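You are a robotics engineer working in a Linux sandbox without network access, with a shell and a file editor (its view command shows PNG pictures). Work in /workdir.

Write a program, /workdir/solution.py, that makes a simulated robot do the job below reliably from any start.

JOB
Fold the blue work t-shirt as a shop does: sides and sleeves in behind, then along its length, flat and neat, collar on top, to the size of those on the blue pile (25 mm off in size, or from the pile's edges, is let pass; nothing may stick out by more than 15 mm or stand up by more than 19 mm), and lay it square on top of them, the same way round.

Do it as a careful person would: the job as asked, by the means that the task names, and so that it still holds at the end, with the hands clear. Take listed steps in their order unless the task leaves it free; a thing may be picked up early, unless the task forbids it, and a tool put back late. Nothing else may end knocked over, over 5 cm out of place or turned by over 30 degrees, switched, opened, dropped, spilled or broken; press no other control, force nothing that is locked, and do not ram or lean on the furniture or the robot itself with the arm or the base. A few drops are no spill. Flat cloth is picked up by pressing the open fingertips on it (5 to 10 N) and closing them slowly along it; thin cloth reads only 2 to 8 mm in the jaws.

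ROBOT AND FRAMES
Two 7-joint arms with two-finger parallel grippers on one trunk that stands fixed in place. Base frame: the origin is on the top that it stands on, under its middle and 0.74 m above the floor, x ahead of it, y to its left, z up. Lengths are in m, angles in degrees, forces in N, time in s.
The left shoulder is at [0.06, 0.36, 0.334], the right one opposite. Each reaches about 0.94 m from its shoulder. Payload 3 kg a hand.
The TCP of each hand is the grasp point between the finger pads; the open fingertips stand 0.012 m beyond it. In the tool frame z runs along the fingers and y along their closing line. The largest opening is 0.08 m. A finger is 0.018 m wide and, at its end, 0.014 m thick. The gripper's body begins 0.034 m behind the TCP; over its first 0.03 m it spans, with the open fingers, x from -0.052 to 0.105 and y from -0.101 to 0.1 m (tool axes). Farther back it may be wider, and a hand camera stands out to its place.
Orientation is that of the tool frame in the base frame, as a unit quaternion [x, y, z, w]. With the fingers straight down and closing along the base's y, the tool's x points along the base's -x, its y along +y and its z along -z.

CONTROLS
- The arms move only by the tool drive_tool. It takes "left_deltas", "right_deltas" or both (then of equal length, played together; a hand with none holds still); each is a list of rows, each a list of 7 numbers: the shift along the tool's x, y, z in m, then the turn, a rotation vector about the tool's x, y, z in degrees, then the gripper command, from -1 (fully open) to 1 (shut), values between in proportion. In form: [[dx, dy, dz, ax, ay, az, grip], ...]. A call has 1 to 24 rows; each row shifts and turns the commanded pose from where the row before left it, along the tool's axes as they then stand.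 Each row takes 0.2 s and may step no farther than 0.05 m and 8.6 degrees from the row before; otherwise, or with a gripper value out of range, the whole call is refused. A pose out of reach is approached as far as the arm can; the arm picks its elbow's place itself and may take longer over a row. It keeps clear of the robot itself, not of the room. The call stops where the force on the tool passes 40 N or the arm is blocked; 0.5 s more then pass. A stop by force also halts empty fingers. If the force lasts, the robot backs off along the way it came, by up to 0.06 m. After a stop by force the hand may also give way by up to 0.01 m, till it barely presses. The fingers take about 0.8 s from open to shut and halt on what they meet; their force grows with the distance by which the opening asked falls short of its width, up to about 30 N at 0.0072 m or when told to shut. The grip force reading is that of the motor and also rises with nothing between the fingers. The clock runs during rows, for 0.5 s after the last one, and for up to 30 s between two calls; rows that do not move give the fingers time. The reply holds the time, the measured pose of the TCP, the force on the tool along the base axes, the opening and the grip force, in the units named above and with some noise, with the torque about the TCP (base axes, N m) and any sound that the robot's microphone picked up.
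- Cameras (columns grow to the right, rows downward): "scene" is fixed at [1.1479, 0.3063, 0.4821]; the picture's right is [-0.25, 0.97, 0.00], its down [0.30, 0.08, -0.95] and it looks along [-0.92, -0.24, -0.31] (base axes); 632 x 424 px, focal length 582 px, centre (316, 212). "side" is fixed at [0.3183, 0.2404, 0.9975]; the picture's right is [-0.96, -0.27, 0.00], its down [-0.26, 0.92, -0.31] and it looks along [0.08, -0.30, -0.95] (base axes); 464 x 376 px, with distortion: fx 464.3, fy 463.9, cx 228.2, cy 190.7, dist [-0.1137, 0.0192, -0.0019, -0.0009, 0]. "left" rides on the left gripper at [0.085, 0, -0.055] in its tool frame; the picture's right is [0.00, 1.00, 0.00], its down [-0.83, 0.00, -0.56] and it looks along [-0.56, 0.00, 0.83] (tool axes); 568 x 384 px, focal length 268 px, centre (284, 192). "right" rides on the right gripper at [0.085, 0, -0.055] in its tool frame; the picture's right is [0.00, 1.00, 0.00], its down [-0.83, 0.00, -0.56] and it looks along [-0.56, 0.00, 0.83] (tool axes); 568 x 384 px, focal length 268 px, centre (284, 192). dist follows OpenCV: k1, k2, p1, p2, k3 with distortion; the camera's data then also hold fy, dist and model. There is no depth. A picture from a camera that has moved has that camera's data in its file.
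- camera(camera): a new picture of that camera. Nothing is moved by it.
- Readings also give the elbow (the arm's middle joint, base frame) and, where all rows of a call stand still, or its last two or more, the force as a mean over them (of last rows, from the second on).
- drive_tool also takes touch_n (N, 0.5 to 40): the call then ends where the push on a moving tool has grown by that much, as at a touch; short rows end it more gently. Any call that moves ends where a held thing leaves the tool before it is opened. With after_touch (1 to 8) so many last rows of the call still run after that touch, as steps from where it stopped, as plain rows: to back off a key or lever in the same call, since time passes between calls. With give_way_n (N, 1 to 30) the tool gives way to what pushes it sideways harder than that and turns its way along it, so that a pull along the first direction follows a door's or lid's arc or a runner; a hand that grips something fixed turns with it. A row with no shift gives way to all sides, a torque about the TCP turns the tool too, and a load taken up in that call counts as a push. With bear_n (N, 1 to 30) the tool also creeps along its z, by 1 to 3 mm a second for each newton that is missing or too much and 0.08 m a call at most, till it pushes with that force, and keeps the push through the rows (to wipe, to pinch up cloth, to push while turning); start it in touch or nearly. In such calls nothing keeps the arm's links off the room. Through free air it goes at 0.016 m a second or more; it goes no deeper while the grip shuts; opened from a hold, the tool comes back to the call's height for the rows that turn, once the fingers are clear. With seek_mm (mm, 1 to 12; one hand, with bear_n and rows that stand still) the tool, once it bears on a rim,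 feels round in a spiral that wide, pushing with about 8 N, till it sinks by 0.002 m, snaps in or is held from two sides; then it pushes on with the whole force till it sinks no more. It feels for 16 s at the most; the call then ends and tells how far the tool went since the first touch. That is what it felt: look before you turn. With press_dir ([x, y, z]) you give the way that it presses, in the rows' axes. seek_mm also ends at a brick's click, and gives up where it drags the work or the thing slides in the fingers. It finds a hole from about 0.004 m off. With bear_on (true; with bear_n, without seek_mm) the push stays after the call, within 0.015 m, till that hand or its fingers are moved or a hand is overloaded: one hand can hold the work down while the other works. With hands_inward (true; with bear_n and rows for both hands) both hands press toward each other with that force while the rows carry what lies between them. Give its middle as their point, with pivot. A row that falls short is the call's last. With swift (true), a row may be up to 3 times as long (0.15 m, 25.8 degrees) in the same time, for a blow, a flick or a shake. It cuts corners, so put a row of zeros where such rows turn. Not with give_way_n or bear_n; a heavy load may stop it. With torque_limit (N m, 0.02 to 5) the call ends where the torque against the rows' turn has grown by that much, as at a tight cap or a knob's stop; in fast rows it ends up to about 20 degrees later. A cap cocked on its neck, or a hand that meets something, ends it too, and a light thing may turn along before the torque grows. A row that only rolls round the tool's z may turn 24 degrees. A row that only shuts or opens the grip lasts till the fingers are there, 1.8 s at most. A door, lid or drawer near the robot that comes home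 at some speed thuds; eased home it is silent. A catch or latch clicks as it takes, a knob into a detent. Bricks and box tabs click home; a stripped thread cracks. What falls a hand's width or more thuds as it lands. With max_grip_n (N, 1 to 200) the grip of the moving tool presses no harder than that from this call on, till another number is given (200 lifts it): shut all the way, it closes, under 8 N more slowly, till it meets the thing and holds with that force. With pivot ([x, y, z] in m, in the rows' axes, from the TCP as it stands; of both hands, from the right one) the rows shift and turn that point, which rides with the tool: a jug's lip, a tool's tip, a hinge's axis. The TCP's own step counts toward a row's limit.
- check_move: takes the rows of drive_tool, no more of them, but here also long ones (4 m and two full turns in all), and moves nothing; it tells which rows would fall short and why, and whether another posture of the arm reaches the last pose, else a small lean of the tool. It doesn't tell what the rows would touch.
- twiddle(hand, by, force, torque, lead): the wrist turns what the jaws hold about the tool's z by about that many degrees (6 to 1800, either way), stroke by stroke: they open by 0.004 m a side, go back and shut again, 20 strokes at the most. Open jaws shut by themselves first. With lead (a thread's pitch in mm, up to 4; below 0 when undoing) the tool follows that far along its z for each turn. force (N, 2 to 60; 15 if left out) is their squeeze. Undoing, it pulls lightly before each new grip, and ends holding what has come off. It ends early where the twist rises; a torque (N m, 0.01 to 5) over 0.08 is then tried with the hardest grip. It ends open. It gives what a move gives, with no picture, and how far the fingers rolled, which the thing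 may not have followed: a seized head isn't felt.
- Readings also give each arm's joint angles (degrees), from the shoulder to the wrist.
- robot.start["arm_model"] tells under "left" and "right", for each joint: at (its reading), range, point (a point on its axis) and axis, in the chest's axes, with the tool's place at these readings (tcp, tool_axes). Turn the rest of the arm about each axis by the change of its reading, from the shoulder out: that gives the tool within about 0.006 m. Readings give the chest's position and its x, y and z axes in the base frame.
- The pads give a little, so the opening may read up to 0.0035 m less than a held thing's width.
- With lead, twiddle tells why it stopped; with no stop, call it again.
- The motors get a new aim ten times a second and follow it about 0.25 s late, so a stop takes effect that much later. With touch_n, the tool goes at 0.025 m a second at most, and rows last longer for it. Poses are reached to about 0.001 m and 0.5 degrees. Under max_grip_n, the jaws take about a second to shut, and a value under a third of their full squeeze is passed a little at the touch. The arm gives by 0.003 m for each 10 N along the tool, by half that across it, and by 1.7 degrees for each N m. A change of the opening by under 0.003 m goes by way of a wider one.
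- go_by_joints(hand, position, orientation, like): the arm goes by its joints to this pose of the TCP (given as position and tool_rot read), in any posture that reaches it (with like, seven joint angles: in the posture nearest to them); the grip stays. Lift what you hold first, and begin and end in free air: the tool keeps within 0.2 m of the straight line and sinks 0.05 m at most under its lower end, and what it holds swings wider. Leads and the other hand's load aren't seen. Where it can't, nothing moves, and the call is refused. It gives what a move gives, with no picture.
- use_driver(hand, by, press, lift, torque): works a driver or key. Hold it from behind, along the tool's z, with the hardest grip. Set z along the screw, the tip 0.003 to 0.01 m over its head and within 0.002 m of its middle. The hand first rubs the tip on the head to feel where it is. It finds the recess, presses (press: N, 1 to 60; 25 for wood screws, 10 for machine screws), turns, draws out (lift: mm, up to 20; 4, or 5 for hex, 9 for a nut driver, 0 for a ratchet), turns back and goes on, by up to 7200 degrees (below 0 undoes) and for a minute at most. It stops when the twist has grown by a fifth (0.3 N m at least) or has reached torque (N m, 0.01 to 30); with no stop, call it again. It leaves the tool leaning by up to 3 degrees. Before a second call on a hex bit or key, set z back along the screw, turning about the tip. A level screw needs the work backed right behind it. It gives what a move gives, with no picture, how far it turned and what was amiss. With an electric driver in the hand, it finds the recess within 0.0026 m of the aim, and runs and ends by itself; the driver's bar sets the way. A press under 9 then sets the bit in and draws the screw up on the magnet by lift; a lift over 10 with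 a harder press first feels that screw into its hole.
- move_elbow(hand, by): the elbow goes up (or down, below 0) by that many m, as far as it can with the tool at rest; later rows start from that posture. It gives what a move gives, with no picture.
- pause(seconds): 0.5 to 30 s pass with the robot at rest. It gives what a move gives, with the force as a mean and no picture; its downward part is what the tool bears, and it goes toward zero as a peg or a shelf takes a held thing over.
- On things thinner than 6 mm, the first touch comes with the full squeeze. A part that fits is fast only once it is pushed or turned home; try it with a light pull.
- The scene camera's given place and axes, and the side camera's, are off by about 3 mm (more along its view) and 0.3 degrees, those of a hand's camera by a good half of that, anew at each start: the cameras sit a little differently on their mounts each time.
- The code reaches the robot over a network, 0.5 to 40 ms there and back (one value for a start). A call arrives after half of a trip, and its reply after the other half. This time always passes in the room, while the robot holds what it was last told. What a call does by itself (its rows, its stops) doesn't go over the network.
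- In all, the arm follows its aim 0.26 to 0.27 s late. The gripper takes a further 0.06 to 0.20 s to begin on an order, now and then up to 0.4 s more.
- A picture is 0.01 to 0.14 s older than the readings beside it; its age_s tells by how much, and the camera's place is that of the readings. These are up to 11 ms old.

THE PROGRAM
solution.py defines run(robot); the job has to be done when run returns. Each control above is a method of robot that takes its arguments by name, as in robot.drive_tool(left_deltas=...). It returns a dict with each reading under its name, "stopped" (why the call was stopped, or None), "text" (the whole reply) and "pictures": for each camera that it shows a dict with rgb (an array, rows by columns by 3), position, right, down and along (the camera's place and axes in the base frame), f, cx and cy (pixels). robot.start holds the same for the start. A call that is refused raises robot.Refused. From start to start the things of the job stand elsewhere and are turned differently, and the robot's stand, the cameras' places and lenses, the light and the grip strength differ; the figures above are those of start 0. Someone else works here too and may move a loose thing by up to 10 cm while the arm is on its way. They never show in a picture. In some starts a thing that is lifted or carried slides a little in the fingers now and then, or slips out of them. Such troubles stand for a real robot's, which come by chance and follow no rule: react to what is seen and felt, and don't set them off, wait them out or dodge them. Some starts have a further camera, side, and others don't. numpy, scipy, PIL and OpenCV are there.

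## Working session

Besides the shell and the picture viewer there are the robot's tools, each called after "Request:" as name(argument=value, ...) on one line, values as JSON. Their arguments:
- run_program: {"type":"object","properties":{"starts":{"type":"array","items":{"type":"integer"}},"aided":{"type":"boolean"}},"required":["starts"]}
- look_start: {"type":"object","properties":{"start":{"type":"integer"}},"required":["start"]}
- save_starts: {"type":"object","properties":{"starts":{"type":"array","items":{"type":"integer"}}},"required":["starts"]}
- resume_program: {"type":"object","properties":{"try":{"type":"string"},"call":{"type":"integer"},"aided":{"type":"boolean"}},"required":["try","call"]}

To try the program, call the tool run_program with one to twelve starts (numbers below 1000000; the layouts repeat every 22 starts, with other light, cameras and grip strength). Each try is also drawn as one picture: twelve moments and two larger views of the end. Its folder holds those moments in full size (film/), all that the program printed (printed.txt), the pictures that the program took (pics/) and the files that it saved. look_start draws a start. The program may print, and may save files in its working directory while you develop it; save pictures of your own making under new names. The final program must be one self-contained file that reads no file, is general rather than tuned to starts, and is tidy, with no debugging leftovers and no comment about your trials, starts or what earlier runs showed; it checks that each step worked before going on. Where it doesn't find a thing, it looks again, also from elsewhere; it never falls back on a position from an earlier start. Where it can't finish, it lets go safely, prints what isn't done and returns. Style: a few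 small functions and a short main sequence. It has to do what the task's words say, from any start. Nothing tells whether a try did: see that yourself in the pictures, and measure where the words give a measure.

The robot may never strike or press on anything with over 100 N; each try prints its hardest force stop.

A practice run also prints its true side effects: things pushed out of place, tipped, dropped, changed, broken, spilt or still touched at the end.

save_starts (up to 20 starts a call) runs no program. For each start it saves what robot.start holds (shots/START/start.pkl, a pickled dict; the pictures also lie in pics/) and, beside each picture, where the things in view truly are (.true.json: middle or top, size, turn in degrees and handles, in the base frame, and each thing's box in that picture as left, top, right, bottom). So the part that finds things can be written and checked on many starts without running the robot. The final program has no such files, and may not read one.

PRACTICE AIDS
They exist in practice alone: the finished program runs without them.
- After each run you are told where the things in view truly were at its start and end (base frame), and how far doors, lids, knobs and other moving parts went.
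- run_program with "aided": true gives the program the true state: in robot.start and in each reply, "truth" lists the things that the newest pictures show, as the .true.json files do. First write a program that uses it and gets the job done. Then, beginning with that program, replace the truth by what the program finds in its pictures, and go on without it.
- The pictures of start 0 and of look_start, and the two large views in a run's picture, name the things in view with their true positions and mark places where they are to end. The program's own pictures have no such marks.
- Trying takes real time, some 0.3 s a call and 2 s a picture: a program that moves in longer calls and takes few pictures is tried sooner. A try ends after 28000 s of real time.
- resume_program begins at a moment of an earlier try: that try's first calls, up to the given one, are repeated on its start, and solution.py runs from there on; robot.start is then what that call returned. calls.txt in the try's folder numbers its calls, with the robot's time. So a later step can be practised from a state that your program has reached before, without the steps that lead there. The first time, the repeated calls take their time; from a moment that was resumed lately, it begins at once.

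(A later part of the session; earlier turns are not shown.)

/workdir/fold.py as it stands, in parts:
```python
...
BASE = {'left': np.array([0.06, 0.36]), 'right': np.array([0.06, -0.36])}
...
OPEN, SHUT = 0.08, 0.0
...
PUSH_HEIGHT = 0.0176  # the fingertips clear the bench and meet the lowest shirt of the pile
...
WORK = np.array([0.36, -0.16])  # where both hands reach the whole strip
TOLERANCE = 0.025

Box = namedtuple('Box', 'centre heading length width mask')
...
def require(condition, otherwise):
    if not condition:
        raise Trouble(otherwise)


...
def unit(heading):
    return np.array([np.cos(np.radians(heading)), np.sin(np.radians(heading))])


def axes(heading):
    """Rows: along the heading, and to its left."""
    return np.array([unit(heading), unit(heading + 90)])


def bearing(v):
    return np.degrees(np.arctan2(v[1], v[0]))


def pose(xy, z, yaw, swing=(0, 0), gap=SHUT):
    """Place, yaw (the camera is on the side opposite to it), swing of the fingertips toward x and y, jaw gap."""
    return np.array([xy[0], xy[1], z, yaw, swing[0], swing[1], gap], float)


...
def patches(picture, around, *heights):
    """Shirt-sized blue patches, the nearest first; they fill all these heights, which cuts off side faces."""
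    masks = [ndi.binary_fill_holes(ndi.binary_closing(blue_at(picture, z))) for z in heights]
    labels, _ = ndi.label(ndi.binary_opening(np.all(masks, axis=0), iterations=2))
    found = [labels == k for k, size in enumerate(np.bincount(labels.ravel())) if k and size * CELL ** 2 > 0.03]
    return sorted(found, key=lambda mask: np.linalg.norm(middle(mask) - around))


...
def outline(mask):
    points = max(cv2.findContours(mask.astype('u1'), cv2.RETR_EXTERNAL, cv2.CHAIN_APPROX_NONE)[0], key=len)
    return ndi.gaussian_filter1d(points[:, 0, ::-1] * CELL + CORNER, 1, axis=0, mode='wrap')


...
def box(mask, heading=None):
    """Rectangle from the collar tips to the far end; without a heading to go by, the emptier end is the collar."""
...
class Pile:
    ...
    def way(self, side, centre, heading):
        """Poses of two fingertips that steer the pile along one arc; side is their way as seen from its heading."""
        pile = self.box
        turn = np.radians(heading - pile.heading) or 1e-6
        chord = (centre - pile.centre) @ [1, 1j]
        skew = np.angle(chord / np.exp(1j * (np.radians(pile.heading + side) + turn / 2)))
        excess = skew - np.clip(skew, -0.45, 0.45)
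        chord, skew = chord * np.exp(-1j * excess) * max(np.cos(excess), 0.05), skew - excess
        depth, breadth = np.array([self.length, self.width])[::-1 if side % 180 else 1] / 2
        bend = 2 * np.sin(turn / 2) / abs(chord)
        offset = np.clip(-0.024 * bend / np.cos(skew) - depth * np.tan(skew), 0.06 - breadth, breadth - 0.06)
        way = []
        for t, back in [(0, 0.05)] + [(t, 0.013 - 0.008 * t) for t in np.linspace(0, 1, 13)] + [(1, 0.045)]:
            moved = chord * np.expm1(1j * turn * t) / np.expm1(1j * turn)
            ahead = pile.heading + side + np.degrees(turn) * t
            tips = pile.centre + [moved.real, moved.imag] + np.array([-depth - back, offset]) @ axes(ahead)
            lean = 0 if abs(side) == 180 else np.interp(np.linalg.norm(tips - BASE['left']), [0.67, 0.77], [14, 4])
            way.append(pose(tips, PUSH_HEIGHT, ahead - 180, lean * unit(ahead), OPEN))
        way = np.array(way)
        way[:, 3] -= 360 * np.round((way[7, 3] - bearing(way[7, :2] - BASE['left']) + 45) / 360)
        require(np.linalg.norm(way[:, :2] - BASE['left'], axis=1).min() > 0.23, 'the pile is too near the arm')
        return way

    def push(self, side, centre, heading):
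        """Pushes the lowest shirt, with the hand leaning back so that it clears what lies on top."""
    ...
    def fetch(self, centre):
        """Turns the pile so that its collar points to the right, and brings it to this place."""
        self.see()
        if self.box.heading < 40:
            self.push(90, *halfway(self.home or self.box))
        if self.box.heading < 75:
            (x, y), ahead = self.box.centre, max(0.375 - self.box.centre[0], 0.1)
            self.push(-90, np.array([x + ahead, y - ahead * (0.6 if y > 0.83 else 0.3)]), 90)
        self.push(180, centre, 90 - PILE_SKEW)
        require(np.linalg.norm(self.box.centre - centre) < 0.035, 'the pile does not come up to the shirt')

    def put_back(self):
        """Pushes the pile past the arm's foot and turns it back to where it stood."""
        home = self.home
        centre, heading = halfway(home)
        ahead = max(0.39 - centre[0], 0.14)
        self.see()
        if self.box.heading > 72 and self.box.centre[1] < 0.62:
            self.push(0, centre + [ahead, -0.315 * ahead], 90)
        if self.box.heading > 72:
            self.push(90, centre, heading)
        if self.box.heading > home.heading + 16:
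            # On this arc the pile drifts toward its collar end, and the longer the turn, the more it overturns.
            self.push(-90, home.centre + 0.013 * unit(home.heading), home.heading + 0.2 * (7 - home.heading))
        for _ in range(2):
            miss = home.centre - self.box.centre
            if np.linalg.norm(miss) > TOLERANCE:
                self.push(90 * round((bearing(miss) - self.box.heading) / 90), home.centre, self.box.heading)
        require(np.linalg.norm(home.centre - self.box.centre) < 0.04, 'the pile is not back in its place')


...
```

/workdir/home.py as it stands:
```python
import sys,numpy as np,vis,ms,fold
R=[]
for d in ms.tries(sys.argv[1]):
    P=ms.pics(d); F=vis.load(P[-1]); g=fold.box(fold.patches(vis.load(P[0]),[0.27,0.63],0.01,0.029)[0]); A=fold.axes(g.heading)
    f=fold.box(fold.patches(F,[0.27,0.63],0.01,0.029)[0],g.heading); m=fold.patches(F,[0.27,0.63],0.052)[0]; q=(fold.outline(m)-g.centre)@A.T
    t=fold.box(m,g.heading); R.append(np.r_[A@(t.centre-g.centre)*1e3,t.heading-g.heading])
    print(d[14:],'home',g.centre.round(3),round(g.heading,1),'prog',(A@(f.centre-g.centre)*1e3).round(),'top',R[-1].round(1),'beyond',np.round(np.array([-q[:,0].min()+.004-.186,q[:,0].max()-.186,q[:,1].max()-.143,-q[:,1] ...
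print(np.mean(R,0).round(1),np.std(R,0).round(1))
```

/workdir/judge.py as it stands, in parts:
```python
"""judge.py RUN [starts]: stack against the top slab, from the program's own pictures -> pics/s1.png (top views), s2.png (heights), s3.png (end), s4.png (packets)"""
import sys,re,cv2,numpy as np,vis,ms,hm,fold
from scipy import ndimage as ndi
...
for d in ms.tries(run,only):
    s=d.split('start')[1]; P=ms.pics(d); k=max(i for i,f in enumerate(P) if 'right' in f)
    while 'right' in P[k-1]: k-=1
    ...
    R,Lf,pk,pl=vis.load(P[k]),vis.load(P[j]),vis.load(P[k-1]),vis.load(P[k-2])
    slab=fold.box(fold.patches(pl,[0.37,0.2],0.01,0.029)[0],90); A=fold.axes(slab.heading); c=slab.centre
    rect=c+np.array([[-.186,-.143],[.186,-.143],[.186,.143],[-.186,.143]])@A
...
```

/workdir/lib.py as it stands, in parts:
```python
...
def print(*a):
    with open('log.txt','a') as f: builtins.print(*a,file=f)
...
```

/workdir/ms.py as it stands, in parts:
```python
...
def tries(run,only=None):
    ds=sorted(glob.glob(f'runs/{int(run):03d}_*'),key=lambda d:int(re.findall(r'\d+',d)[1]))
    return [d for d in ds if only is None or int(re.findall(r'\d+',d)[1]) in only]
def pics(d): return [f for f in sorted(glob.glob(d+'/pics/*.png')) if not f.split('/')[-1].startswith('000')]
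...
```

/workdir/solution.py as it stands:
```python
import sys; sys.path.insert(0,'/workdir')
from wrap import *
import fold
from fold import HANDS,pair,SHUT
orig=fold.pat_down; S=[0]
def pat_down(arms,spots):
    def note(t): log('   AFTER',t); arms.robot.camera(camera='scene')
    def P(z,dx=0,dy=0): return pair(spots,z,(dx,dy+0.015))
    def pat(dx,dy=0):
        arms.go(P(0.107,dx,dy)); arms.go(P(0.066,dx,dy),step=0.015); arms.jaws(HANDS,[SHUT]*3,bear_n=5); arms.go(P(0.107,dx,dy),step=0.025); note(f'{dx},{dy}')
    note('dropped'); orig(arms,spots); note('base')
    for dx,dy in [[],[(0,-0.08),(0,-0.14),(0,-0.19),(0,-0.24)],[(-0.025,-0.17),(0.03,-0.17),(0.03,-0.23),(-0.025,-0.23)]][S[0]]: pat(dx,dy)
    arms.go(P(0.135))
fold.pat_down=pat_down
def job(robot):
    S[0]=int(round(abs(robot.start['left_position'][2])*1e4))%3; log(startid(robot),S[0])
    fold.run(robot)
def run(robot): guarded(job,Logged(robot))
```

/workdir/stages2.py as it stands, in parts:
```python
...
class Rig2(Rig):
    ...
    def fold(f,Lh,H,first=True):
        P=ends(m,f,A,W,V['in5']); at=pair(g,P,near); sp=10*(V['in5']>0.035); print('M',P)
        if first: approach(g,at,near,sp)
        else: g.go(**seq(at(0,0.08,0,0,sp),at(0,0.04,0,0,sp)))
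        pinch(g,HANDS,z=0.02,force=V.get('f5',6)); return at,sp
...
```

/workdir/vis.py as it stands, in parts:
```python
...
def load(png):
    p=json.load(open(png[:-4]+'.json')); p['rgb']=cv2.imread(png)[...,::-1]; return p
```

```bash
cd /workdir && sed -n 268,375p fold.py; cat ms.py vis.py hm.py kmock.py
```

```text
    near = np.linalg.norm(np.indices(GRID).T - cells(arms.place(hand)[:2]), axis=-1).T * CELL < radius
    watched = near & (onto_bench(picture, clear, z) > 0.9) & ~ndi.binary_erosion(mask, iterations=14)
    changed = watched & (blue_at(picture, z) != mask)
    require(not ndi.binary_erosion(changed, iterations=5).any(), 'things do not lie where they were seen')


def outline(mask):
    points = max(cv2.findContours(mask.astype('u1'), cv2.RETR_EXTERNAL, cv2.CHAIN_APPROX_NONE)[0], key=len)
    return ndi.gaussian_filter1d(points[:, 0, ::-1] * CELL + CORNER, 1, axis=0, mode='wrap')


def edge(mask, point, direction, reach=0.06):
    """The first cloth point on a line through the point, coming along the direction."""
    line = point + np.arange(-reach, reach, 0.0005)[:, None] * direction
    inside = ndi.map_coordinates(mask.astype('f4'), cells(line), order=1) > 0.5
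    require(inside.any(), 'the cloth has no edge where it should')
    return line[inside.argmax()]


def box(mask, heading=None):
    """Rectangle from the collar tips to the far end; without a heading to go by, the emptier end is the collar."""
    points = outline(mask)
    chords = (np.roll(points, 12, axis=0) - points) @ [1, 1j]
    options = np.angle((chords ** 4).sum(), deg=True) / 4 + np.array([-90, 0, 90, 180])
    if heading is None:
        heading = max(options, key=lambda a: middle(mask) @ unit(a) - (points @ unit(a)).min())
    heading += min((options - heading + 180) % 360 - 180, key=abs)
    along, across = (points @ axes(heading).T).T
    ends = np.array([np.percentile(along, [0.3, 98]), np.percentile(across, [5, 95])])
    return Box(ends.mean(1) @ axes(heading), heading, *np.diff(ends).ravel(), mask)


def sides(shirt, down):
    """The shirt's left and right edge, this far down from its collar tips."""
    along, across = axes(shirt.heading)
    return [edge(shirt.mask, shirt.centre + (down - shirt.length / 2) * along, -s * across, 0.22) for s in (1, -1)]


def find_collar(mask):
    """Fits the line of collar and shoulders: the point between the collar tips and the heading to the hem."""
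    distance = (ndi.distance_transform_edt(~mask) - ndi.distance_transform_edt(mask)) * CELL
    across = np.linspace(-0.19, 0.19, 51)
    drop = np.interp(abs(across), [0, 0.03, 0.055, 0.076, 0.092, 0.2125], [0.022, 0.02, 0.013, 0, 0.013, 0.063])
    line = np.c_[drop, across]

    def fit(origins, heading):
        points = origins[:, None] + np.r_[line, line[::5] + [0.04, 0]] @ axes(heading)
        off = ndi.map_coordinates(distance, cells(points), order=1, cval=1)
        misfit = np.minimum(abs(off[:, :51]), 0.015).mean(1) + 0.02 * (off[:, 51:] > 0).mean(1)
        return misfit.min(), heading, *origins[misfit.argmin()]

    rim = outline(mask)[::3]
    _, heading, *origin = min(fit(rim - 0.022 * unit(a), a) for a in range(-180, 180, 4))
    around = origin + np.mgrid[-8:9, -8:9].reshape(2, -1).T * 0.001
    misfit, heading, *origin = min(fit(around, a) for a in heading + np.arange(-4, 4.1, 0.5))
    return (mask, np.array(origin), heading) if misfit < 0.0045 and middle(mask)[1] < 0.45 else None


def see_work(arms, height, accept, otherwise):
    """What accept makes of the shirt at the work place, as the left hand sees it."""
    views = [looking([0.45, -0.09], 0.42), looking([0.55, -0.05], 0.46)]
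    return search(arms, 'left', views, WORK, [height], lambda m: accept(m) if middle(m)[1] < 0.05 else None, otherwise)


def see_folded(arms, lengths, width, otherwise):
    """The strip or the folded shirt, if it is of about this size."""
    def accept(mask):
        shirt = box(mask, 90)
        fits = lengths[0] < shirt.length < lengths[1] and abs(shirt.width - width) < 0.05
        return shirt if fits and abs(shirt.heading - 90) < 20 else None

    return see_work(arms, 0.01, accept, otherwise)


# ---------------------------------------------------------------- the pile

def hover(p):
    """The left hand's pose raised, and moved out to where the arm need not fold up tight."""
    out = p[:2] - BASE['left']
    return np.r_[BASE['left'] + out * max(1, 0.335 / np.linalg.norm(out)), 0.15, p[3:]]


def halfway(home):
    """Place and heading at which the pile is half turned, clear of the arm's foot."""
    chord = unit(55) - unit(home.heading)
    return home.centre + max(0.22, (0.8 - home.centre[1]) / chord[1]) * chord, 55


class Pile:
    """The blue pile, which the left hand slides over the bench."""

    def __init__(self, arms):
        self.arms, self.home, self.expected = arms, None, (BASE['left'] + [0.2, 0.3], None)
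        self.see()
        self.length, self.width = self.box.length + 0.02, self.box.width + 0.008

    def see(self):
        around, heading = self.expected

        def accept(mask):
            pile = box(mask, heading)
            return pile if pile.centre[1] > 0.08 and 0.3 < pile.length < 0.44 and 0.23 < pile.width < 0.36 else None

        views = [looking([np.clip(x + 0.13, 0.32, 0.52), min(y, 0.72)], 0.48)
                 for x, y in (around, (0.2, 0.72), (0.38, 0.55), (0.38, 0.25))]
        self.box = search(self.arms, 'left', views, around, [0.01, PILE_TOP - 0.01], accept, 'the pile is not found')
        self.expected = self.box[:2]

"""ms.py RUN spec [cols] [w]: spec = comma list of indices into each try's pictures (start pictures left out); rows = tries"""
import sys,glob,re,cv2,numpy as np
def tries(run,only=None):
    ds=sorted(glob.glob(f'runs/{int(run):03d}_*'),key=lambda d:int(re.findall(r'\d+',d)[1]))
    return [d for d in ds if only is None or int(re.findall(r'\d+',d)[1]) in only]
def pics(d): return [f for f in sorted(glob.glob(d+'/pics/*.png')) if not f.split('/')[-1].startswith('000')]
def tile(items,cols,w,out='pics/s.png',h=None):
    h=h or int(w*0.675); ims=[]
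    for name,im in items:
        c=np.zeros((h,w,3),np.uint8)
        if im is not None:
            k=min(w/im.shape[1],h/im.shape[0]); im=cv2.resize(im,None,fx=k,fy=k,interpolation=cv2.INTER_AREA if k<1 else cv2.INTER_LINEAR)[:h,:w]
            im=(255*(im/255.)**0.75).astype('u1'); c[:im.shape[0],:im.shape[1]]=im
        cv2.putText(c,name,(3,14),0,.5,(0,0,255),1); ims.append(c)
    while len(ims)%cols: ims.append(np.zeros((h,w,3),np.uint8))
    cv2.imwrite(out,np.vstack([np.hstack(ims[i:i+cols]) for i in range(0,len(ims),cols)]))
if __name__=='__main__':
    run,_,only=sys.argv[1].partition(':'); only=[int(x) for x in only.split(',')] if only else None
    items=[]
    for d in tries(run,only):
        P=pics(d); n=d.split('start')[-1]
        if sys.argv[2]=='all': items+=[(f'{n} #{i} '+f.split('/')[-1][4:-4],cv2.imread(f)) for i,f in enumerate(P)]; continue
        for i in sys.argv[2].split(','):
            if re.fullmatch(r'-?\d+',i): i=int(i); f=P[i] if -len(P)<=i<len(P) else None
            else: f=(glob.glob(f'{d}/{i}.png')+glob.glob(f'{d}/*/{i}.png')+[None])[0]
            items.append((f'{n} #{i}',cv2.imread(f) if f else None))
    tile(items,int(sys.argv[3]) if len(sys.argv)>3 else 4,int(sys.argv[4]) if len(sys.argv)>4 else 400)
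import numpy as np,cv2,json,pickle
def project(p,P):
    d=P-np.array(p['position'])
    z=d@np.array(p['along']); x=d@np.array(p['right'])/z; y=d@np.array(p['down'])/z
    ok=z>0.02
    if 'dist' in p and p['dist'] is not None:
        k1,k2,p1,p2,k3=p['dist']; r2=x*x+y*y; ok&=r2<1.5
        g=1+k1*r2+k2*r2**2+k3*r2**3
        x,y=x*g+2*p1*x*y+p2*(r2+2*x*x),y*g+p1*(r2+2*y*y)+2*p2*x*y
    u=p['cx']+p['f']*x; v=p['cy']+p.get('fy',p['f'])*y
    return np.where(ok,u,-10),np.where(ok,v,-10)
def top(p,z=0.0,xr=(-0.3,0.8),yr=(-0.8,1.1),res=0.002,grid=True):
    # rows = x (down), cols = y (right)
    X,Y=np.meshgrid(np.arange(*xr,res),np.arange(*yr,res),indexing='ij')
    u,v=project(p,np.stack([X,Y,np.full_like(X,z)],-1))
    im=cv2.remap(np.ascontiguousarray(p['rgb'][...,::-1]),(u-.5).astype('f4'),(v-.5).astype('f4'),cv2.INTER_LINEAR)
    if grid: drawgrid(im,xr,yr,res)
    return im
def drawgrid(im,xr,yr,res):
    for x in np.arange(np.ceil(xr[0]*10-1e-6),xr[1]*10):
        r=int(round((x/10-xr[0])/res)); 
        cv2.putText(im,f'{x/10:.1f}',(0,r),0,.4,(0,0,255),1)
        for y in np.arange(np.ceil(yr[0]*10-1e-6),yr[1]*10):
            c=int(round((y/10-yr[0])/res)); cv2.drawMarker(im,(c,r),(0,0,255),cv2.MARKER_CROSS,5)
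    for y in np.arange(np.ceil(yr[0]*10-1e-6),yr[1]*10):
        c=int(round((y/10-yr[0])/res)); cv2.putText(im,f'{y/10:.1f}',(c-12,10),0,.4,(0,0,255),1)
def load(png):
    p=json.load(open(png[:-4]+'.json')); p['rgb']=cv2.imread(png)[...,::-1]; return p
"""hm.py RUN 'start:idx,...' x0 x1 y0 y1 res cols : plane-sweep height maps from pictures idx, idx+1"""
import sys,cv2,numpy as np,vis,ms
from scipy import ndimage as ndi
from see import blueness
import os; Z0=float(os.environ.get("Z0",0))
def height(A,B,xr,yr,res,zs=np.arange(-0.01,0.12,0.002)):
    C=[];T=[]
    def prep(p):
        g=np.log(p['rgb'].astype('f4').sum(2)+10); m=ndi.binary_erosion(ndi.binary_fill_holes(blueness(p['rgb'])>0.13),iterations=2).astype('f4')
        G=lambda s:cv2.GaussianBlur(g*m,(0,0),s)/(cv2.GaussianBlur(m,(0,0),s)+1e-6); g=(G(0.8)-G(3.5))*m; g=np.clip(g,-0.04,0.04); return dict(p,rgb=np.dstack([g,g,g]))
    a,b=prep(A),prep(B)
    for z in zs:
        u=vis.top(a,z,xr,yr,res,False)[...,0]; v=vis.top(b,z,xr,yr,res,False)[...,0]; s=0.006/res; f=lambda x:cv2.GaussianBlur(x,(0,0),s)
        C.append(1-f(u*v)/np.sqrt(f(u*u)*f(v*v)+1e-12)); T.append(vis.top(A,z,xr,yr,res,False))
    C=np.array(C); S=np.zeros_like(C)
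    for ax in (1,2):
        for d in (1,-1):
            c=np.moveaxis(C,ax,0)[::d]; L=np.zeros_like(c); L[0]=c[0]
                p=L[i-1]; m=p.min(0); q=np.minimum(p,np.minimum(np.r_[p[1:],p[-1:]],np.r_[p[:1],p[:-1]])+0.25); L[i]=c[i]+np.minimum(q,m+3.5)-m
            S+=np.moveaxis(L[::d],0,ax)
    k=S.argmin(0); return ndi.gaussian_filter(zs[k],1),np.take_along_axis(np.array(T),k[None,...,None],0)[0]
if __name__=='__main__':
    run=sys.argv[1]; L=[tuple(map(int,a.split(':'))) for a in sys.argv[2].split(',')]; b=[float(a) for a in sys.argv[3:]]; ims=[]
    for s,i in L:
        P=ms.pics(ms.tries(run,[s])[0]); j=next(k for k in range(i+1,len(P)) if P[k].split('_')[-1]==P[i].split('_')[-1]); H,T=height(vis.load(P[i]),vis.load(P[j]),b[0:2],b[2:4],b[4])
        m=ndi.binary_fill_holes(blueness(T[...,::-1])>0.13); im=cv2.applyColorMap(np.clip((H-Z0)/0.06*255,0,255).astype('u1'),cv2.COLORMAP_TURBO); im[~m]=255
        g=T.astype('f4').mean(2); g=np.clip(g/ (np.median(g[m])+1),0.5,1.3); im=np.where(m[...,None],np.clip(im*g[...,None]**1.5,0,255),im).astype('u1')
        vis.drawgrid(im,b[0:2],b[2:4],b[4]); e=ndi.binary_erosion(m,iterations=4)
        cv2.putText(im,f'{s} #{i} med {np.median(H[e])*1e3:.0f} p90 {np.percentile(H[e],90)*1e3:.0f} max {np.percentile(H[e],99.7)*1e3:.0f}',(30,30),0,.5,(0,0,0),1); ims.append(im)
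    c=int(b[5])
    while len(ims)%c: ims.append(0*ims[0])
    out=np.vstack([np.hstack(ims[i:i+c]) for i in range(0,len(ims),c)]); bar=cv2.applyColorMap(np.tile(np.linspace(0,255,600).astype('u1'),(16,1)),cv2.COLORMAP_TURBO); out[-16:,:600]=bar
    for k in range(6): cv2.putText(out,str(k*10),(k*100,out.shape[0]-3),0,.45,(255,255,255),1)
    cv2.imwrite('pics/s.png',out)
"""kmock.py START: runs solution.py on a kinematic model with a made-up bench picture"""
import sys,os,pickle,json,numpy as np,kin,cv2,inspect
from scipy.spatial.transform import Rotation as Rot
import fold,wrap,vis,ms
H=fold.HANDS
class K:
    class Refused(Exception): pass
    def __init__(s,i): s.start=pickle.load(open(f'/workdir/shots/{i}/start.pkl','rb')); s.r=dict(s.start,text='',stopped=None)
    def drive_tool(s,left_deltas=None,right_deltas=None,**kw):
        r=dict(s.r); rows={'left':left_deltas,'right':right_deltas}; st={h:[np.array(r[h+'_position']),Rot.from_quat(r[h+'_tool_rot']),np.array(r[h+'_joint angles'],float)] for h in H}; worst={}; E=0; n=len(left_deltas or right_deltas)
        assert 1<=n<=24 and (not(left_deltas and right_deltas) or len(left_deltas)==len(right_deltas))
        for i in range(n):
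            for h in H:
                if not rows[h]: continue
                a=rows[h][i]; assert np.linalg.norm(a[:3])<=0.05 and np.linalg.norm(a[3:6])<=8.6
                p,R,q=st[h]; p=p+R.apply(a[:3]); R=R*Rot.from_rotvec(a[3:6],degrees=True); q2,e=kin.ik(h,q,p,R); E=max(E,e); st[h]=[p,R,q2]; r[h+'_width']=max(0.005,0.04*(1-a[6]))
            for k,v in kin.clear({h:st[h][2] for h in H}).items():
                if v[0]<worst.get(k,(9,))[0]: worst[k]=(*v,i)
        for h in H: r[h+'_position'],r[h+'_tool_rot'],r[h+'_joint angles']=st[h][0].tolist(),st[h][1].as_quat().tolist(),st[h][2]
        bad={k:f'{v[0]:.3f} {v[1]} row{v[2]}' for k,v in worst.items() if v[0]<(0.0 if 'bench' in k else 0.02)}
        r['text']=f'?? {bad} '+('short %.3f'%E if E>0.002 else '') if bad or E>0.002 else ''; r['time_s']+=0.2*n+0.5; s.r=r; return r
    def go_by_joints(s,hand,position,orientation,like=None):
        r=dict(s.r); r[hand+'_position']=list(position); r[hand+'_tool_rot']=list(orientation); r['time_s']+=2.5
        r[hand+'_joint angles'],e=kin.ik(hand,like,np.array(position),Rot.from_quat(orientation),it=80)
        bad={k:f'{v[0]:.3f} {v[1]}' for k,v in kin.clear({h:np.array(r[h+'_joint angles']) for h in H}).items() if v[0]<0.02}
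        r['text']=f'?? {bad} {e:.3f}' if bad or e>0.002 else ''; s.r=r; return r
    def pause(s,seconds): return s.r
    def camera(s,camera): return {'pictures':{camera:None}}
def rect(c,a,L,W):
    q=(np.stack(np.meshgrid(*map(np.arange,fold.GRID),indexing='ij'),-1)*fold.CELL+fold.CORNER-c)@fold.axes(a).T
    return (abs(q[...,0])<L/2)&(abs(q[...,1])<W/2)
def fake(i):
    """made-up masks by stage"""
    last=[]; push=fold.Pile.push; n=[0]
    def patch(picture,point,*heights):
        names=[f.function for f in inspect.stack(0)]
        if 'check_stack' in names: return [rect(np.array([0.365,0.21]),87,0.372,0.286)]
        if 'see' in names and not last: return [rect(np.array([0.28,0.63]),3,0.352,0.278)]
        if 'see' in names: return [rect(np.array(last[-1][0]),last[-1][1],0.352,0.278)]
        if 'slide_out' in names: return [rect([0.33,0.03],-34,0.3,0.42)]
        if 'take_hem' in names: return [rect([0.37,-0.12],100,0.42,0.36)]
        if 'fold_length' in names: return [rect([0.365,-0.15],90,0.675,0.28)]
        if 'see_packet' in names: return [rect([0.365,-0.205],90,0.38,0.285)]
        return [rect(point,90,0.372,0.286)]
    def collar(mask): n[0]+=1; return mask,(np.array([0.128,0.191]) if n[0]==1 else np.array([0.23,0.119])),-34.
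    edge=fold.edge
    def edge2(mask,point,direction,reach=0.06): return point if 'spread' in [f.function for f in inspect.stack(0)] else edge(mask,point,direction,reach)
    fold.find_collar=collar; fold.edge=edge2; fold.confirm=lambda *a:None
    fold.patches=patch; fold.Pile.push=lambda self,s,c,h:(last.append((c,h)),push(self,s,c,h))[1]
if __name__=='__main__':
    i=int(sys.argv[1]); fake(i); import solution
    os.makedirs(f'runs/999_start{i}',exist_ok=True); os.chdir(f'runs/999_start{i}'); open('log.txt','w').close(); solution.run(K(i)); print(open('log.txt').read())
```

```bash
cd /workdir && ls runs | tail -30; d=$(ls -d runs/034_*start332820); ls $d $d/pics; grep -n -E "push|GOAL|TROUBLE|box|!|pic" $d/log.txt | head -80
```

```text
032_start51552
032_start520621
032_start81581
032_start873705
032_start874920
032_start965662
033_start104256
033_start409076
033_start436600
033_start448095
033_start598761
033_start644167
033_start695645
033_start717478
033_start749403
033_start763858
033_start918626
033_start972415
034_start332820
034_start42089
034_start443671
034_start45326
034_start494053
034_start517023
034_start528012
034_start563145
034_start613638
034_start764808
034_start846716
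034_start95295
runs/034_start332820:
calls.txt
film
film.png
log.txt
pics
printed.txt
solution.py

runs/034_start332820/pics:
000_left.json
000_left.png
000_right.json
000_right.png
000_scene.json
000_scene.png
000_side.json
000_side.png
002_left.json
002_left.png
006_right.json
006_right.png
013_right.json
013_right.png
017_left.json
017_left.png
018_right.json
018_right.png
030_left.json
030_left.png
044_left.json
044_left.png
059_left.json
059_left.png
062_left.json
062_left.png
064_left.json
064_left.png
073_left.json
073_left.png
083_left.json
083_left.png
113_left.json
113_left.png
116_left.json
116_left.png
124_left.json
124_left.png
134_left.json
134_left.png
3:  pic 0 left __init__:361 ('top', 0.058)
4:    box [0.318 0.7  ] -9.176 0.357 0.279
7:  pic 1 right slide_out:451 ('top', 0.058) ([0.314, 0.7, 0.029], 82.0) ([0.298, 0.701, 0.009], 79.0)
14:  pic 2 right slide_out:451 ('top', 0.057) ([0.314, 0.7, 0.029], 82.0)
18:  pic 3 left confirm:265 ('top', 0.057) ([0.298, 0.701, 0.009], 79.0) ([0.314, 0.7, 0.029], 82.0)
19:  pic 4 right confirm:265 ('top', 0.057) ([0.298, 0.701, 0.009], 79.0) ([0.314, 0.7, 0.029], 82.0)
28:  pic 5 left take_hem:512 ('top', 0.221)
38:  pic 6 left fold_length:561 ('top', 0.033)
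39:    box [ 0.374 -0.157] 89.652 0.667 0.281
50:  pic 7 left see_packet:577 ('top', 0.045)
51:    box [ 0.37  -0.205] 89.318 0.377 0.29
53:  pic 8 left fetch:415 ('top', 0.045)
54:    box [0.318 0.699] -8.786 0.355 0.278
55:    GOAL 90 [0.227 0.913] 55
56:[48 1856s 103.7] push:402 J l[0.397,0.491,0.15] F w79.6 q[-22,-12,0,166,-34,22,-89]
57:  pic 9 left confirm:265 ('top', 0.045) ([0.314, 0.7, 0.029], 82.0) ([0.298, 0.701, 0.009], 79.0)
58:[50 1859s 105.5] push:405  l[0.398,0.49,0.017] F w79.6 q[-23,20,-5,151,-89,10,-38]
59:[51 1868s 110.3] push:407  l[0.452,0.642,0.018] F w79.6 q[-39,28,0,136,-53,16,-66]
60:[52 1878s 115.1] push:407  l[0.455,0.808,0.017] F w79.6 q[-50,39,2,114,-34,28,-72]
61:[53 1886s 119.8] push:407  l[0.445,0.893,0.017] F w79.6 q[-53,47,1,98,-24,39,-68]
62:[54 1888s 121.4] push:408  l[0.447,0.893,0.151] F w79.6 q[-54,32,3,101,-20,50,-73]
63:[55 1890s 123.5] push:409 J l[0.357,0.719,0.48] F w79.6 q[-42,-1,2,98,-22,109,-42]
64:  pic 10 left push:409 ('top', 0.045)
65:    box [0.221 0.914] 55.786 0.36 0.285
66:    GOAL -90 [0.375 0.821] 90
67:[57 1894s 126.4] push:402 J l[0.034,0.985,0.15] F w79.6 q[-93,30,-2,102,14,58,42]
68:[58 1896s 128.1] push:405  l[0.034,0.986,0.016] F w79.6 q[-92,45,-2,99,17,46,38]
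69:[59 1904s 133.1] push:407  l[0.136,0.852,0.019] F w79.6 q[-85,29,3,132,32,24,52]
70:[60 1911s 137.9] push:407  l[0.185,0.776,0.018] F w79.6 q[-84,24,13,145,49,11,60]
71:[61 1912s 139.4] push:408  l[0.183,0.775,0.148] F w79.6 q[-77,0,2,151,30,28,79]
72:[62 1915s 142.9] push:409 J l[0.505,0.72,0.48] F w79.6 q[-32,25,1,61,-20,122,-38]
73:  pic 11 left push:409 ('top', 0.045)
74:    box [0.374 0.862] 93.391 0.363 0.28
75:    GOAL 180 [0.37  0.212] 87
76:[64 1918s 145.4] push:402 J l[0.364,1.1,0.15] F w79.6 q[-67,65,-2,42,2,73,25]
77:[65 1920s 147.4] push:405  l[0.364,1.098,0.016] F w79.6 q[-67,84,-2,26,2,69,25]
78:[66 1922s 148.5] push:407  l[0.366,1.085,0.016] F w79.6 q[-67,96,0,6,0,78,26]
79:    ! left hand out of reach, approached as far as the arm can: row 3 (row 3: joint 4 at its end (1 is at the shoulder); short by 0.007 m and 0.0 degrees)
80:[67 1923s 149.3] push:407  l[0.367,1.084,0.016] F w79.6 q[-67,96,0,6,0,78,26]
81:    ! left hand out of reach, approached as far as the arm can: row 1 (row 1: joint 4 at its end (1 is at the shoulder); short by 0.004 m and 0.0 degrees)
82:[68 1923s 150.1] push:407  l[0.367,1.083,0.016] F w79.6 q[-67,96,0,6,0,79,26]
83:    ! left hand out of reach, approached as far as the arm can: row 1 (row 1: joint 4 at its end (1 is at the shoulder); short by 0.004 m and 0.0 degrees)
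84:[69 1925s 150.8] push:407  l[0.368,1.083,0.016] F w79.6 q[-67,95,0,6,0,78,26]
85:    ! left hand out of reach, approached as far as the arm can: row 1 (row 1: joint 4 at its end (1 is at the shoulder); short by 0.004 m and 0.0 degrees)
86:[70 1926s 151.6] push:407  l[0.369,1.082,0.016] F w79.6 q[-67,95,0,7,0,79,27]
87:    ! left hand out of reach, approached as far as the arm can: row 1 (row 1: joint 4 at its end (1 is at the shoulder); short by 0.005 m and 0.0 degrees)
88:[71 1927s 152.4] push:407  l[0.369,1.082,0.016] F w79.6 q[-67,95,0,7,0,79,27]
89:    ! left hand out of reach, approached as far as the arm can: row 1 (row 1: joint 4 at its end (1 is at the shoulder); short by 0.005 m and 1.0 degrees)
90:[72 1928s 153.2] push:407  l[0.369,1.082,0.016] F w79.6 q[-67,95,0,7,0,79,27]
91:    ! left hand out of reach, approached as far as the arm can: row 1 (row 1: joint 4 at its end (1 is at the shoulder); short by 0.005 m and 1.0 degrees)
92:[73 1929s 153.9] push:407  l[0.369,1.082,0.016] F w79.6 q[-67,95,0,7,0,79,27]
93:    ! left hand out of reach, approached as far as the arm can: row 1 (row 1: joint 4 at its end (1 is at the shoulder); short by 0.005 m and 1.0 degrees)
94:[74 1930s 154.7] push:407  l[0.37,1.083,0.016] F w79.6 q[-67,95,0,8,0,78,27]
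95:    ! left hand out of reach, approached as far as the arm can: row 1 (row 1: joint 4 at its end (1 is at the shoulder); short by 0.005 m and 1.0 degrees)
96:[75 1931s 155.5] push:407  l[0.37,1.082,0.016] F w79.6 q[-67,95,0,7,0,78,27]
97:    ! left hand out of reach, approached as far as the arm can: row 1 (row 1: joint 4 at its end (1 is at the shoulder); short by 0.004 m and 1.0 degrees)
98:    TROUBLE push:407 a pose is out of reach
100:    ! left hand out of reach, approached as far as the arm can: row 1 (row 1: joint 4 at its end (1 is at the shoulder); short by 0.009 m and 0.0 degrees)
102:    ! left hand out of reach, approached as far as the arm can: row 1 (row 1: joint 4 at its end (1 is at the shoulder); short by 0.012 m and 1.0 degrees)
104:    ! left hand out of reach, approached as far as the arm can: row 1 (row 1: joint 4 at its end (1 is at the shoulder); short by 0.011 m and 0.0 degrees)
106:    ! left hand out of reach, approached as far as the arm can: row 1 (row 1: joint 4 at its end (1 is at the shoulder); short by 0.018 m and 0.0 degrees)
108:    ! left hand out of reach, approached as far as the arm can: row 1 (row 1: joint 4 at its end (1 is at the shoulder); short by 0.013 m and 0.0 degrees)
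110:    ! left hand out of reach, approached as far as the arm can: row 1 (row 1: joint 4 at its end (1 is at the shoulder); short by 0.016 m and 1.0 degrees)
112:    ! left hand out of reach, approached as far as the arm can: row 1 (row 1: joint 4 at its end (1 is at the shoulder); short by 0.011 m and 1.0 degrees)
114:    ! left hand out of reach, approached as far as the arm can: row 1 (row 1: joint 4 at its end (1 is at the shoulder); short by 0.009 m and 1.0 degrees)
116:    ! left hand out of reach, approached as far as the arm can: row 1 (row 1: joint 4 at its end (1 is at the shoulder); short by 0.017 m and 0.0 degrees)
118:    ! left hand out of reach, approached as far as the arm can: row 1 (row 1: joint 4 at its end (1 is at the shoulder); short by 0.012 m and 0.0 degrees)
119:    TROUBLE fold_and_stack:648 a pose is out of reach
124:  pic 12 left put_back:429 ('top', 0.045)
125:    box [ 0.373 -0.193] 89.791 0.35 0.28
127:  pic 13 left put_back:429 ('top', 0.045)
128:    box [0.376 0.864] 92.975 0.361 0.279
129:    GOAL 90 [0.227 0.913] 55
130:[93 1963s 180.5] push:402 J l[0.575,0.769,0.15] F w79.6 q[-36,37,-1,90,-8,65,-30]
131:[94 1965s 182.2] push:405  l[0.574,0.769,0.016] F w79.6 q[-36,51,-2,88,-8,53,-28]
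132:[95 1973s 187.2] push:407  l[0.406,0.733,0.018] F w79.6 q[-40,31,-6,128,-20,29,-44]
133:[96 1982s 192.0] push:407  l[0.321,0.718,0.018] F w79.6 q[-42,25,-11,143,-36,16,-53]
134:[97 1984s 193.6] push:408  l[0.32,0.717,0.153] F w79.6 q[-45,2,-7,147,-25,35,-65]
135:[98 1988s 196.1] push:409 J l[0.357,0.72,0.48] F w79.6 q[-37,-1,-3,98,-22,109,-42]
136:  pic 14 left push:409 ('top', 0.045)
```

```bash
cd /workdir && python home.py 33; python home.py 34; python - <<'E'
import sys,numpy as np,vis,ms,fold
for run in (33,34):
  for d in ms.tries(run):
    P=ms.pics(d); g=fold.box(fold.patches(vis.load(P[0]),[0.27,0.63],0.01,0.029)[0])
    o=fold.outline(g.mask); r=np.linalg.norm(o-fold.BASE['left'],axis=1); 
    m=fold.patches(vis.load(P[-1]),[0.27,0.63],0.052)[0]; o2=fold.outline(m); r2=np.linalg.norm(o2-fold.BASE['left'],axis=1)
    print(d[14:],int(d[14:])%22,'room',r.min().round(3),'dir',round(fold.bearing(o[r.argmin()]-fold.BASE['left'])),'end',r2.min().round(3))
E
```

```text
104256 home [0.287 0.623] 2.4 prog [-21.   1.] top [-16.    1.3  -1.1] beyond [ 20. -13.   4.   2.]
409076 home [0.292 0.684] -3.6 prog [-20.   4.] top [-15.1   4.1  -4.2] beyond [23. -8.  9.  2.]
436600 home [0.258 0.619] -1.1 prog [-18.  -2.] top [-13.2  -1.4  -4.1] beyond [30. -5.  7.  7.]
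448095 home [0.289 0.658] -7.9 prog [-22.   1.] top [-17.2   2.   -2.9] beyond [ 28. -10.  -2.  -5.]
598761 home [0.238 0.641] 4.2 prog [-17.  -1.] top [-12.4  -1.5   1. ] beyond [ 21. -10.   1.   4.]
644167 home [0.258 0.626] 15.3 prog [-12.   5.] top [-7.5  3.6  0.9] beyond [15. -7. -1. -7.]
695645 home [0.267 0.63 ] 7.8 prog [-17.   4.] top [-12.9   2.6   0.2] beyond [ 17. -13.  -2.  -8.]
717478 home [0.303 0.687] 7.4 prog [-17.  -1.] top [-12.8  -1.7  -3.2] beyond [19. -6.  2.  3.]
749403 home [0.284 0.615] 15.9 prog [-14.  -2.] top [-10.1  -3.    2.7] beyond [ 15. -11.  -3.   8.]
763858 home [0.259 0.614] 11.8 prog [-16.  -3.] top [-11.3  -3.8   2.1] beyond [22. -5. -4.  0.]
918626 home [0.321 0.623] -10.1 prog [ 3. -4.] top [ 6.8 -3.3 -8.1] beyond [ 8. 23. 21. 28.]
972415 home [0.231 0.601] -7.2 prog [-20.  -1.] top [-15.6  -0.8  -3.2] beyond [ 26. -17.  13.   5.]
[-11.4  -0.2  -1.7] [6.1 2.6 3. ]
42089 home [0.236 0.639] 10.8 prog [-3. -2.] top [ 1.4 -2.2 -1.5] beyond [ 6.  5. -1.  3.]
45326 home [0.31  0.609] 6.2 prog [-14.   9.] top [-8.5  8.5 -1.9] beyond [13. -6. 15. -5.]
95295 home [0.333 0.618] -9.1 prog [-14.   3.] top [-9.7  3.7 -1.3] beyond [ 10. -12.   1.  -6.]
332820 home [0.318 0.7  ] -9.2 prog [ 2. -3.] top [ 6.  -1.8  4.8] beyond [-12.  -5.  -1.   3.]
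443671 home [0.302 0.601] -11.7 prog [-9. -4.] top [-4.6 -3.   0.2] beyond [ 7. -6. -2.  5.]
494053 home [0.287 0.658] -7.8 prog [-3. -8.] top [ 1.3 -7.2  2.1] beyond [ 0.  0. -8. 11.]
517023 home [0.272 0.69 ] 14.2 prog [-10.   2.] top [-5.6  0.8 -1.9] beyond [  7. -12.  12.   8.]
528012 home [0.337 0.61 ] -2.4 prog [-10.  -1.] top [-5.3 -0.2 -4.2] beyond [7. 1. 7. 6.]
563145 home [0.202 0.623] 2.1 prog [-5. -0.] top [-0.1 -0.3 -2.3] beyond [ 5.  2.  4. -2.]
613638 home [0.308 0.688] 7.7 prog [-3.  2.] top [ 1.4  1.8 -3.7] beyond [ 1.  2.  9. -1.]
764808 home [0.309 0.601] 6.8 prog [-6. -4.] top [-1.7 -4.4 -0. ] beyond [ 2. -5. -8.  2.]
846716 home [0.206 0.609] 0.7 prog [-7. -5.] top [-2.  -5.5  1.2] beyond [ 3. -7.  4. 17.]
[-2.3 -0.8 -0.7] [4.4 4.1 2.4]
104256 20 room 0.151 dir 54 end 0.138
409076 8 room 0.215 dir 66 end 0.224
436600 10 room 0.134 dir 66 end 0.132
448095 21 room 0.194 dir 69 end 0.2
598761 9 room 0.142 dir 72 end 0.126
644167 7 room 0.133 dir 49 end 0.125
695645 5 room 0.144 dir 55 end 0.127
717478 14 room 0.209 dir 57 end 0.198
749403 17 room 0.144 dir 39 end 0.129
763858 18 room 0.124 dir 50 end 0.113
918626 16 room 0.18 dir 56 end 0.182
972415 15 room 0.121 dir 79 end 0.119
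42089 3 room 0.131 dir 65 end 0.123
45326 6 room 0.155 dir 41 end 0.142
95295 13 room 0.184 dir 52 end 0.183
332820 4 room 0.245 dir 65 end 0.247
443671 19 room 0.156 dir 60 end 0.142
494053 21 room 0.194 dir 67 end 0.185
517023 1 room 0.195 dir 59 end 0.187
528012 12 room 0.177 dir 45 end 0.162
563145 11 room 0.12 dir 87 end 0.119
613638 14 room 0.214 dir 56 end 0.216
764808 0 room 0.149 dir 39 end 0.138
846716 2 room 0.109 dir 84 end 0.09
```

```bash
cd /workdir && cp fold.py fold_034.py && sed -n 376,384p fold.py && python - <<'E'
s=open('fold.py').read()
old=s[s.index('def hover(p):'):s.index('class Pile:')]
new='''def within(xy, least, most):
    """The nearest place that is neither too near the left arm's foot nor too far from it."""
    out = xy - BASE['left']
    return BASE['left'] + unit(bearing(out)) * np.clip(np.linalg.norm(out), least, most)


def hover(p):
    """The left hand's pose raised, and moved out to where the arm need not fold up tight."""
    return np.r_[within(p[:2], 0.335, REACH), 0.15, p[3:]]


def halfway(home, radius):
    """Place and heading at which the pile is half turned on an arc of at least this radius, clear of the arm's foot."""
    chord = unit(55) - unit(home.heading)
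    return home.centre + max(radius, (0.8 - home.centre[1]) / chord[1]) * chord, 55


'''
s=s.replace(old,new)
s=s.replace("TOLERANCE = 0.025\n","REACH = 0.775  # from an arm's foot, with the fingers on the bench and the elbow still bent\nTOLERANCE = 0.025\n")
s=s.replace("""            way.append(pose(tips, PUSH_HEIGHT, ahead - 180, lean * unit(ahead), OPEN))
""","""            way.append(pose(within(tips, 0, REACH), PUSH_HEIGHT, ahead - 180, lean * unit(ahead), OPEN))
""")
s=s.replace("self.push(90, *halfway(self.home or self.box))","self.push(90, *halfway(self.home or self.box, 0.2))")
s=s.replace("""        centre, heading = halfway(home)
""","""        room = np.linalg.norm(outline(home.mask) - BASE['left'], axis=1).min()
        goal = home.centre + np.clip(0.128 - room, 0, 0.02) * unit(home.heading + 90)  # the shirt stays off the foot
        centre, heading = halfway(home, 0.22)
""")
s=s.replace("self.push(-90, home.centre + 0.013 * unit(home.heading),","self.push(-90, goal + 0.013 * unit(home.heading),")
s=s.replace("miss = home.centre - self.box.centre","miss = goal - self.box.centre")
s=s.replace("/ 90), home.centre, self.box.heading)","/ 90), goal, self.box.heading)")
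open('fold.py','w').write(s)
E
diff fold_034.py fold.py; awk 'length>120' fold.py; grep -n "within" fold.py
```

```text
    def way(self, side, centre, heading):
        """Poses of two fingertips that steer the pile along one arc; side is their way as seen from its heading."""
        pile = self.box
        turn = np.radians(heading - pile.heading) or 1e-6
        chord = (centre - pile.centre) @ [1, 1j]
        skew = np.angle(chord / np.exp(1j * (np.radians(pile.heading + side) + turn / 2)))
        excess = skew - np.clip(skew, -0.45, 0.45)
        chord, skew = chord * np.exp(-1j * excess) * max(np.cos(excess), 0.05), skew - excess
        depth, breadth = np.array([self.length, self.width])[::-1 if side % 180 else 1] / 2
25a26
> REACH = 0.775  # from an arm's foot, with the fingers on the bench and the elbow still bent
343a345,350
> def within(xy, least, most):
>     """The nearest place that is neither too near the left arm's foot nor too far from it."""
>     out = xy - BASE['left']
>     return BASE['left'] + unit(bearing(out)) * np.clip(np.linalg.norm(out), least, most)
> 
> 
346,347c353
<     out = p[:2] - BASE['left']
<     return np.r_[BASE['left'] + out * max(1, 0.335 / np.linalg.norm(out)), 0.15, p[3:]]
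---
>     return np.r_[within(p[:2], 0.335, REACH), 0.15, p[3:]]
350,351c356,357
< def halfway(home):
<     """Place and heading at which the pile is half turned, clear of the arm's foot."""
---
> def halfway(home, radius):
>     """Place and heading at which the pile is half turned on an arc of at least this radius, clear of the arm's foot."""
353c359
<     return home.centre + max(0.22, (0.8 - home.centre[1]) / chord[1]) * chord, 55
---
>     return home.centre + max(radius, (0.8 - home.centre[1]) / chord[1]) * chord, 55
393c399
<             way.append(pose(tips, PUSH_HEIGHT, ahead - 180, lean * unit(ahead), OPEN))
---
>             way.append(pose(within(tips, 0, REACH), PUSH_HEIGHT, ahead - 180, lean * unit(ahead), OPEN))
417c423
<             self.push(90, *halfway(self.home or self.box))
---
>             self.push(90, *halfway(self.home or self.box, 0.2))
427c433,435
<         centre, heading = halfway(home)
---
>         room = np.linalg.norm(outline(home.mask) - BASE['left'], axis=1).min()
>         goal = home.centre + np.clip(0.128 - room, 0, 0.02) * unit(home.heading + 90)  # the shirt stays off the foot
>         centre, heading = halfway(home, 0.22)
436c444
<             self.push(-90, home.centre + 0.013 * unit(home.heading), home.heading + 0.2 * (7 - home.heading))
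---
>             self.push(-90, goal + 0.013 * unit(home.heading), home.heading + 0.2 * (7 - home.heading))
438c446
<             miss = home.centre - self.box.centre
---
>             miss = goal - self.box.centre
440c448
<                 self.push(90 * round((bearing(miss) - self.box.heading) / 90), home.centre, self.box.heading)
---
>                 self.push(90 * round((bearing(miss) - self.box.heading) / 90), goal, self.box.heading)
345:def within(xy, least, most):
353:    return np.r_[within(p[:2], 0.335, REACH), 0.15, p[3:]]
399:            way.append(pose(within(tips, 0, REACH), PUSH_HEIGHT, ahead - 180, lean * unit(ahead), OPEN))
608:        within = axes(packet.heading) @ (spots[hand] - packet.centre) - [gathered, 0]
609:        goals[hand] = pile.box.centre + within @ axes(pile.box.heading)
627:    """All cloth that is seen from both of two places must lie within the pile's edges."""
```

```bash
cd /workdir && python - <<'E'
s=open('fold.py').read()
s=s.replace("        within = axes(packet.heading)","        offset = axes(packet.heading)").replace("pile.box.centre + within @","pile.box.centre + offset @")
s=s.replace("""        require(np.linalg.norm(way[:, :2] - BASE['left'], axis=1).min() > 0.23, 'the pile is too near the arm')
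""","""        distance = np.linalg.norm(way[:, :2] - BASE['left'], axis=1)
        require(distance.min() > 0.23 and distance[1] < REACH - 0.005, 'the arm does not get behind the pile')
""")
open('fold.py','w').write(s)
E
python -m pyflakes fold.py 2>/dev/null; d=$(ls -d runs/034_*start42089); grep "pic " $d/log.txt | cut -c1-90; ls $d/pics | grep png | tr '\n' ' '
```

```text
  pic 0 left __init__:361 ('top', 0.058)
  pic 1 right slide_out:451 ('top', 0.058) ([0.234, 0.637, 0.029], 100.0) ([0.22, 0.622, 0
  pic 2 right slide_out:451 ('top', 0.059)
  pic 3 left confirm:265 ('top', 0.059) ([0.22, 0.622, 0.009], 98.0) ([0.234, 0.637, 0.029
  pic 4 right confirm:265 ('top', 0.059) ([0.22, 0.622, 0.009], 98.0) ([0.234, 0.637, 0.02
  pic 5 left take_hem:512 ('top', 0.221)
  pic 6 left fold_length:561 ('top', 0.033)
  pic 7 left see_packet:577 ('top', 0.046)
  pic 8 left fetch:415 ('top', 0.046)
  pic 9 left confirm:265 ('top', 0.046) ([0.234, 0.637, 0.029], 100.0) ([0.22, 0.622, 0.00
  pic 10 left push:409 ('top', 0.046)
  pic 11 left push:409 ('top', 0.046)
  pic 12 left push:409 ('top', 0.046)
  pic 13 left see_packet:577 ('top', 0.046)
  pic 14 scene lay_on_pile:612 ('top', 0.076)
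  pic 15 scene lay_on_pile:612 ('top', 0.073)
  pic 16 left check_stack:623 ('top', 0.073) ([0.365, 0.207, 0.029], -180.0)
  pic 17 left check_stack:623 ('top', 0.073) ([0.365, 0.207, 0.029], -180.0)
  pic 18 left put_back:429 ('top', 0.073)
  pic 19 left push:409 ('top', 0.073)
  pic 20 left push:409 ('top', 0.073)
  pic 21 left push:409 ('top', 0.073)
000_left.png 000_right.png 000_scene.png 000_side.png 002_left.png 006_right.png 014_right.png 018_left.png 019_right.png 030_left.png 045_left.png 060_left.png 063_left.png 065_left.png 074_left.png 085_left.png 097_left.png 099_left.png 110_scene.png 125_scene.png 131_left.png 133_left.png 135_left.png 146_left.png 155_left.png 165_left.png 
```

```bash
cd /workdir && grep -n "distance\b\|offset" fold.py | head -20 && python - <<'E'
s=open('judge.py').read()
a=s.index("    s=d.split('start')[1]; P=ms.pics(d)"); b=s.index("    slab=fold.box")
s=s[:a]+'''    s=d.split('start')[1]; P=[f for f in ms.pics(d) if 'scene' not in f]; pos=[np.array(json.load(open(f[:-4]+'.json'))['position']) for f in P]
    k=[i for i in range(len(P)-1) if np.linalg.norm(pos[i+1]-pos[i]-[0,0.1,0])<0.006 and abs(pos[i][1]-0.15)<0.01]
    if not k: print(s,'NO CHECK PICTURES',open(d+'/printed.txt').read()); continue
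    k=k[0]; R,Lf,pk,pl=vis.load(P[k]),vis.load(P[k+1]),vis.load(P[k-1]),vis.load(P[k-2])
'''+s[b:]
s=s.replace("import sys,re,","import sys,re,json,")
open('judge.py','w').write(s)
E
python judge.py 34
```

```text
309:    distance = (ndi.distance_transform_edt(~mask) - ndi.distance_transform_edt(mask)) * CELL
316:        off = ndi.map_coordinates(distance, cells(points), order=1, cval=1)
392:        offset = np.clip(-0.024 * bend / np.cos(skew) - depth * np.tan(skew), 0.06 - breadth, breadth - 0.06)
397:            tips = pile.centre + [moved.real, moved.imag] + np.array([-depth - back, offset]) @ axes(ahead)
402:        distance = np.linalg.norm(way[:, :2] - BASE['left'], axis=1)
403:        require(distance.min() > 0.23 and distance[1] < REACH - 0.005, 'the arm does not get behind the pile')
609:        offset = axes(packet.heading) @ (spots[hand] - packet.centre) - [gathered, 0]
610:        goals[hand] = pile.box.centre + offset @ axes(pile.box.heading)
42089 packet 376x281 out 3 | beyond slab tips/fold/sides [ 7  4  2 -2] size 382x286 | top med 60 max 70 | pile off 4 mm -1.6
45326 packet 376x286 out 4 | beyond slab tips/fold/sides [-4  7 13 -3] size 375x297 | top med 57 max 70 | pile off 17 mm -2.0
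95295 packet 377x276 out 12 | beyond slab tips/fold/sides [ 3  2  5 -1] size 377x290 | top med 64 max 76 | pile off 15 mm -1.4
332820 NO CHECK PICTURES The shirt is not neatly on the pile: a pose is out of reach

443671 packet 375x282 out 2 | beyond slab tips/fold/sides [3 1 6 0] size 375x291 | top med 62 max 74 | pile off 10 mm -0.0
494053 packet 369x284 out 5 | beyond slab tips/fold/sides [-12   5   0   4] size 365x291 | top med 60 max 72 | pile off 9 mm +2.0
517023 packet 367x290 out 4 | beyond slab tips/fold/sides [-8  4  8 14] size 367x308 | top med 60 max 90 | pile off 11 mm -1.9
528012 packet 376x285 out 5 | beyond slab tips/fold/sides [-2  8 10 -2] size 379x294 | top med 64 max 72 | pile off 10 mm -4.3
563145 packet 375x277 out 4 | beyond slab tips/fold/sides [ 3  5 13 -3] size 381x296 | top med 60 max 72 | pile off 5 mm -2.3
613638 packet 371x271 out 3 | beyond slab tips/fold/sides [-7  4  9 -2] size 369x293 | top med 62 max 69 | pile off 4 mm -3.6
764808 packet 375x275 out 2 | beyond slab tips/fold/sides [ 2 -1 -6  3] size 373x283 | top med 60 max 69 | pile off 7 mm +0.0
846716 packet 368x299 out 4 | beyond slab tips/fold/sides [-2 -3 10 17] size 367x314 | top med 60 max 68 | pile off 9 mm +1.2
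```

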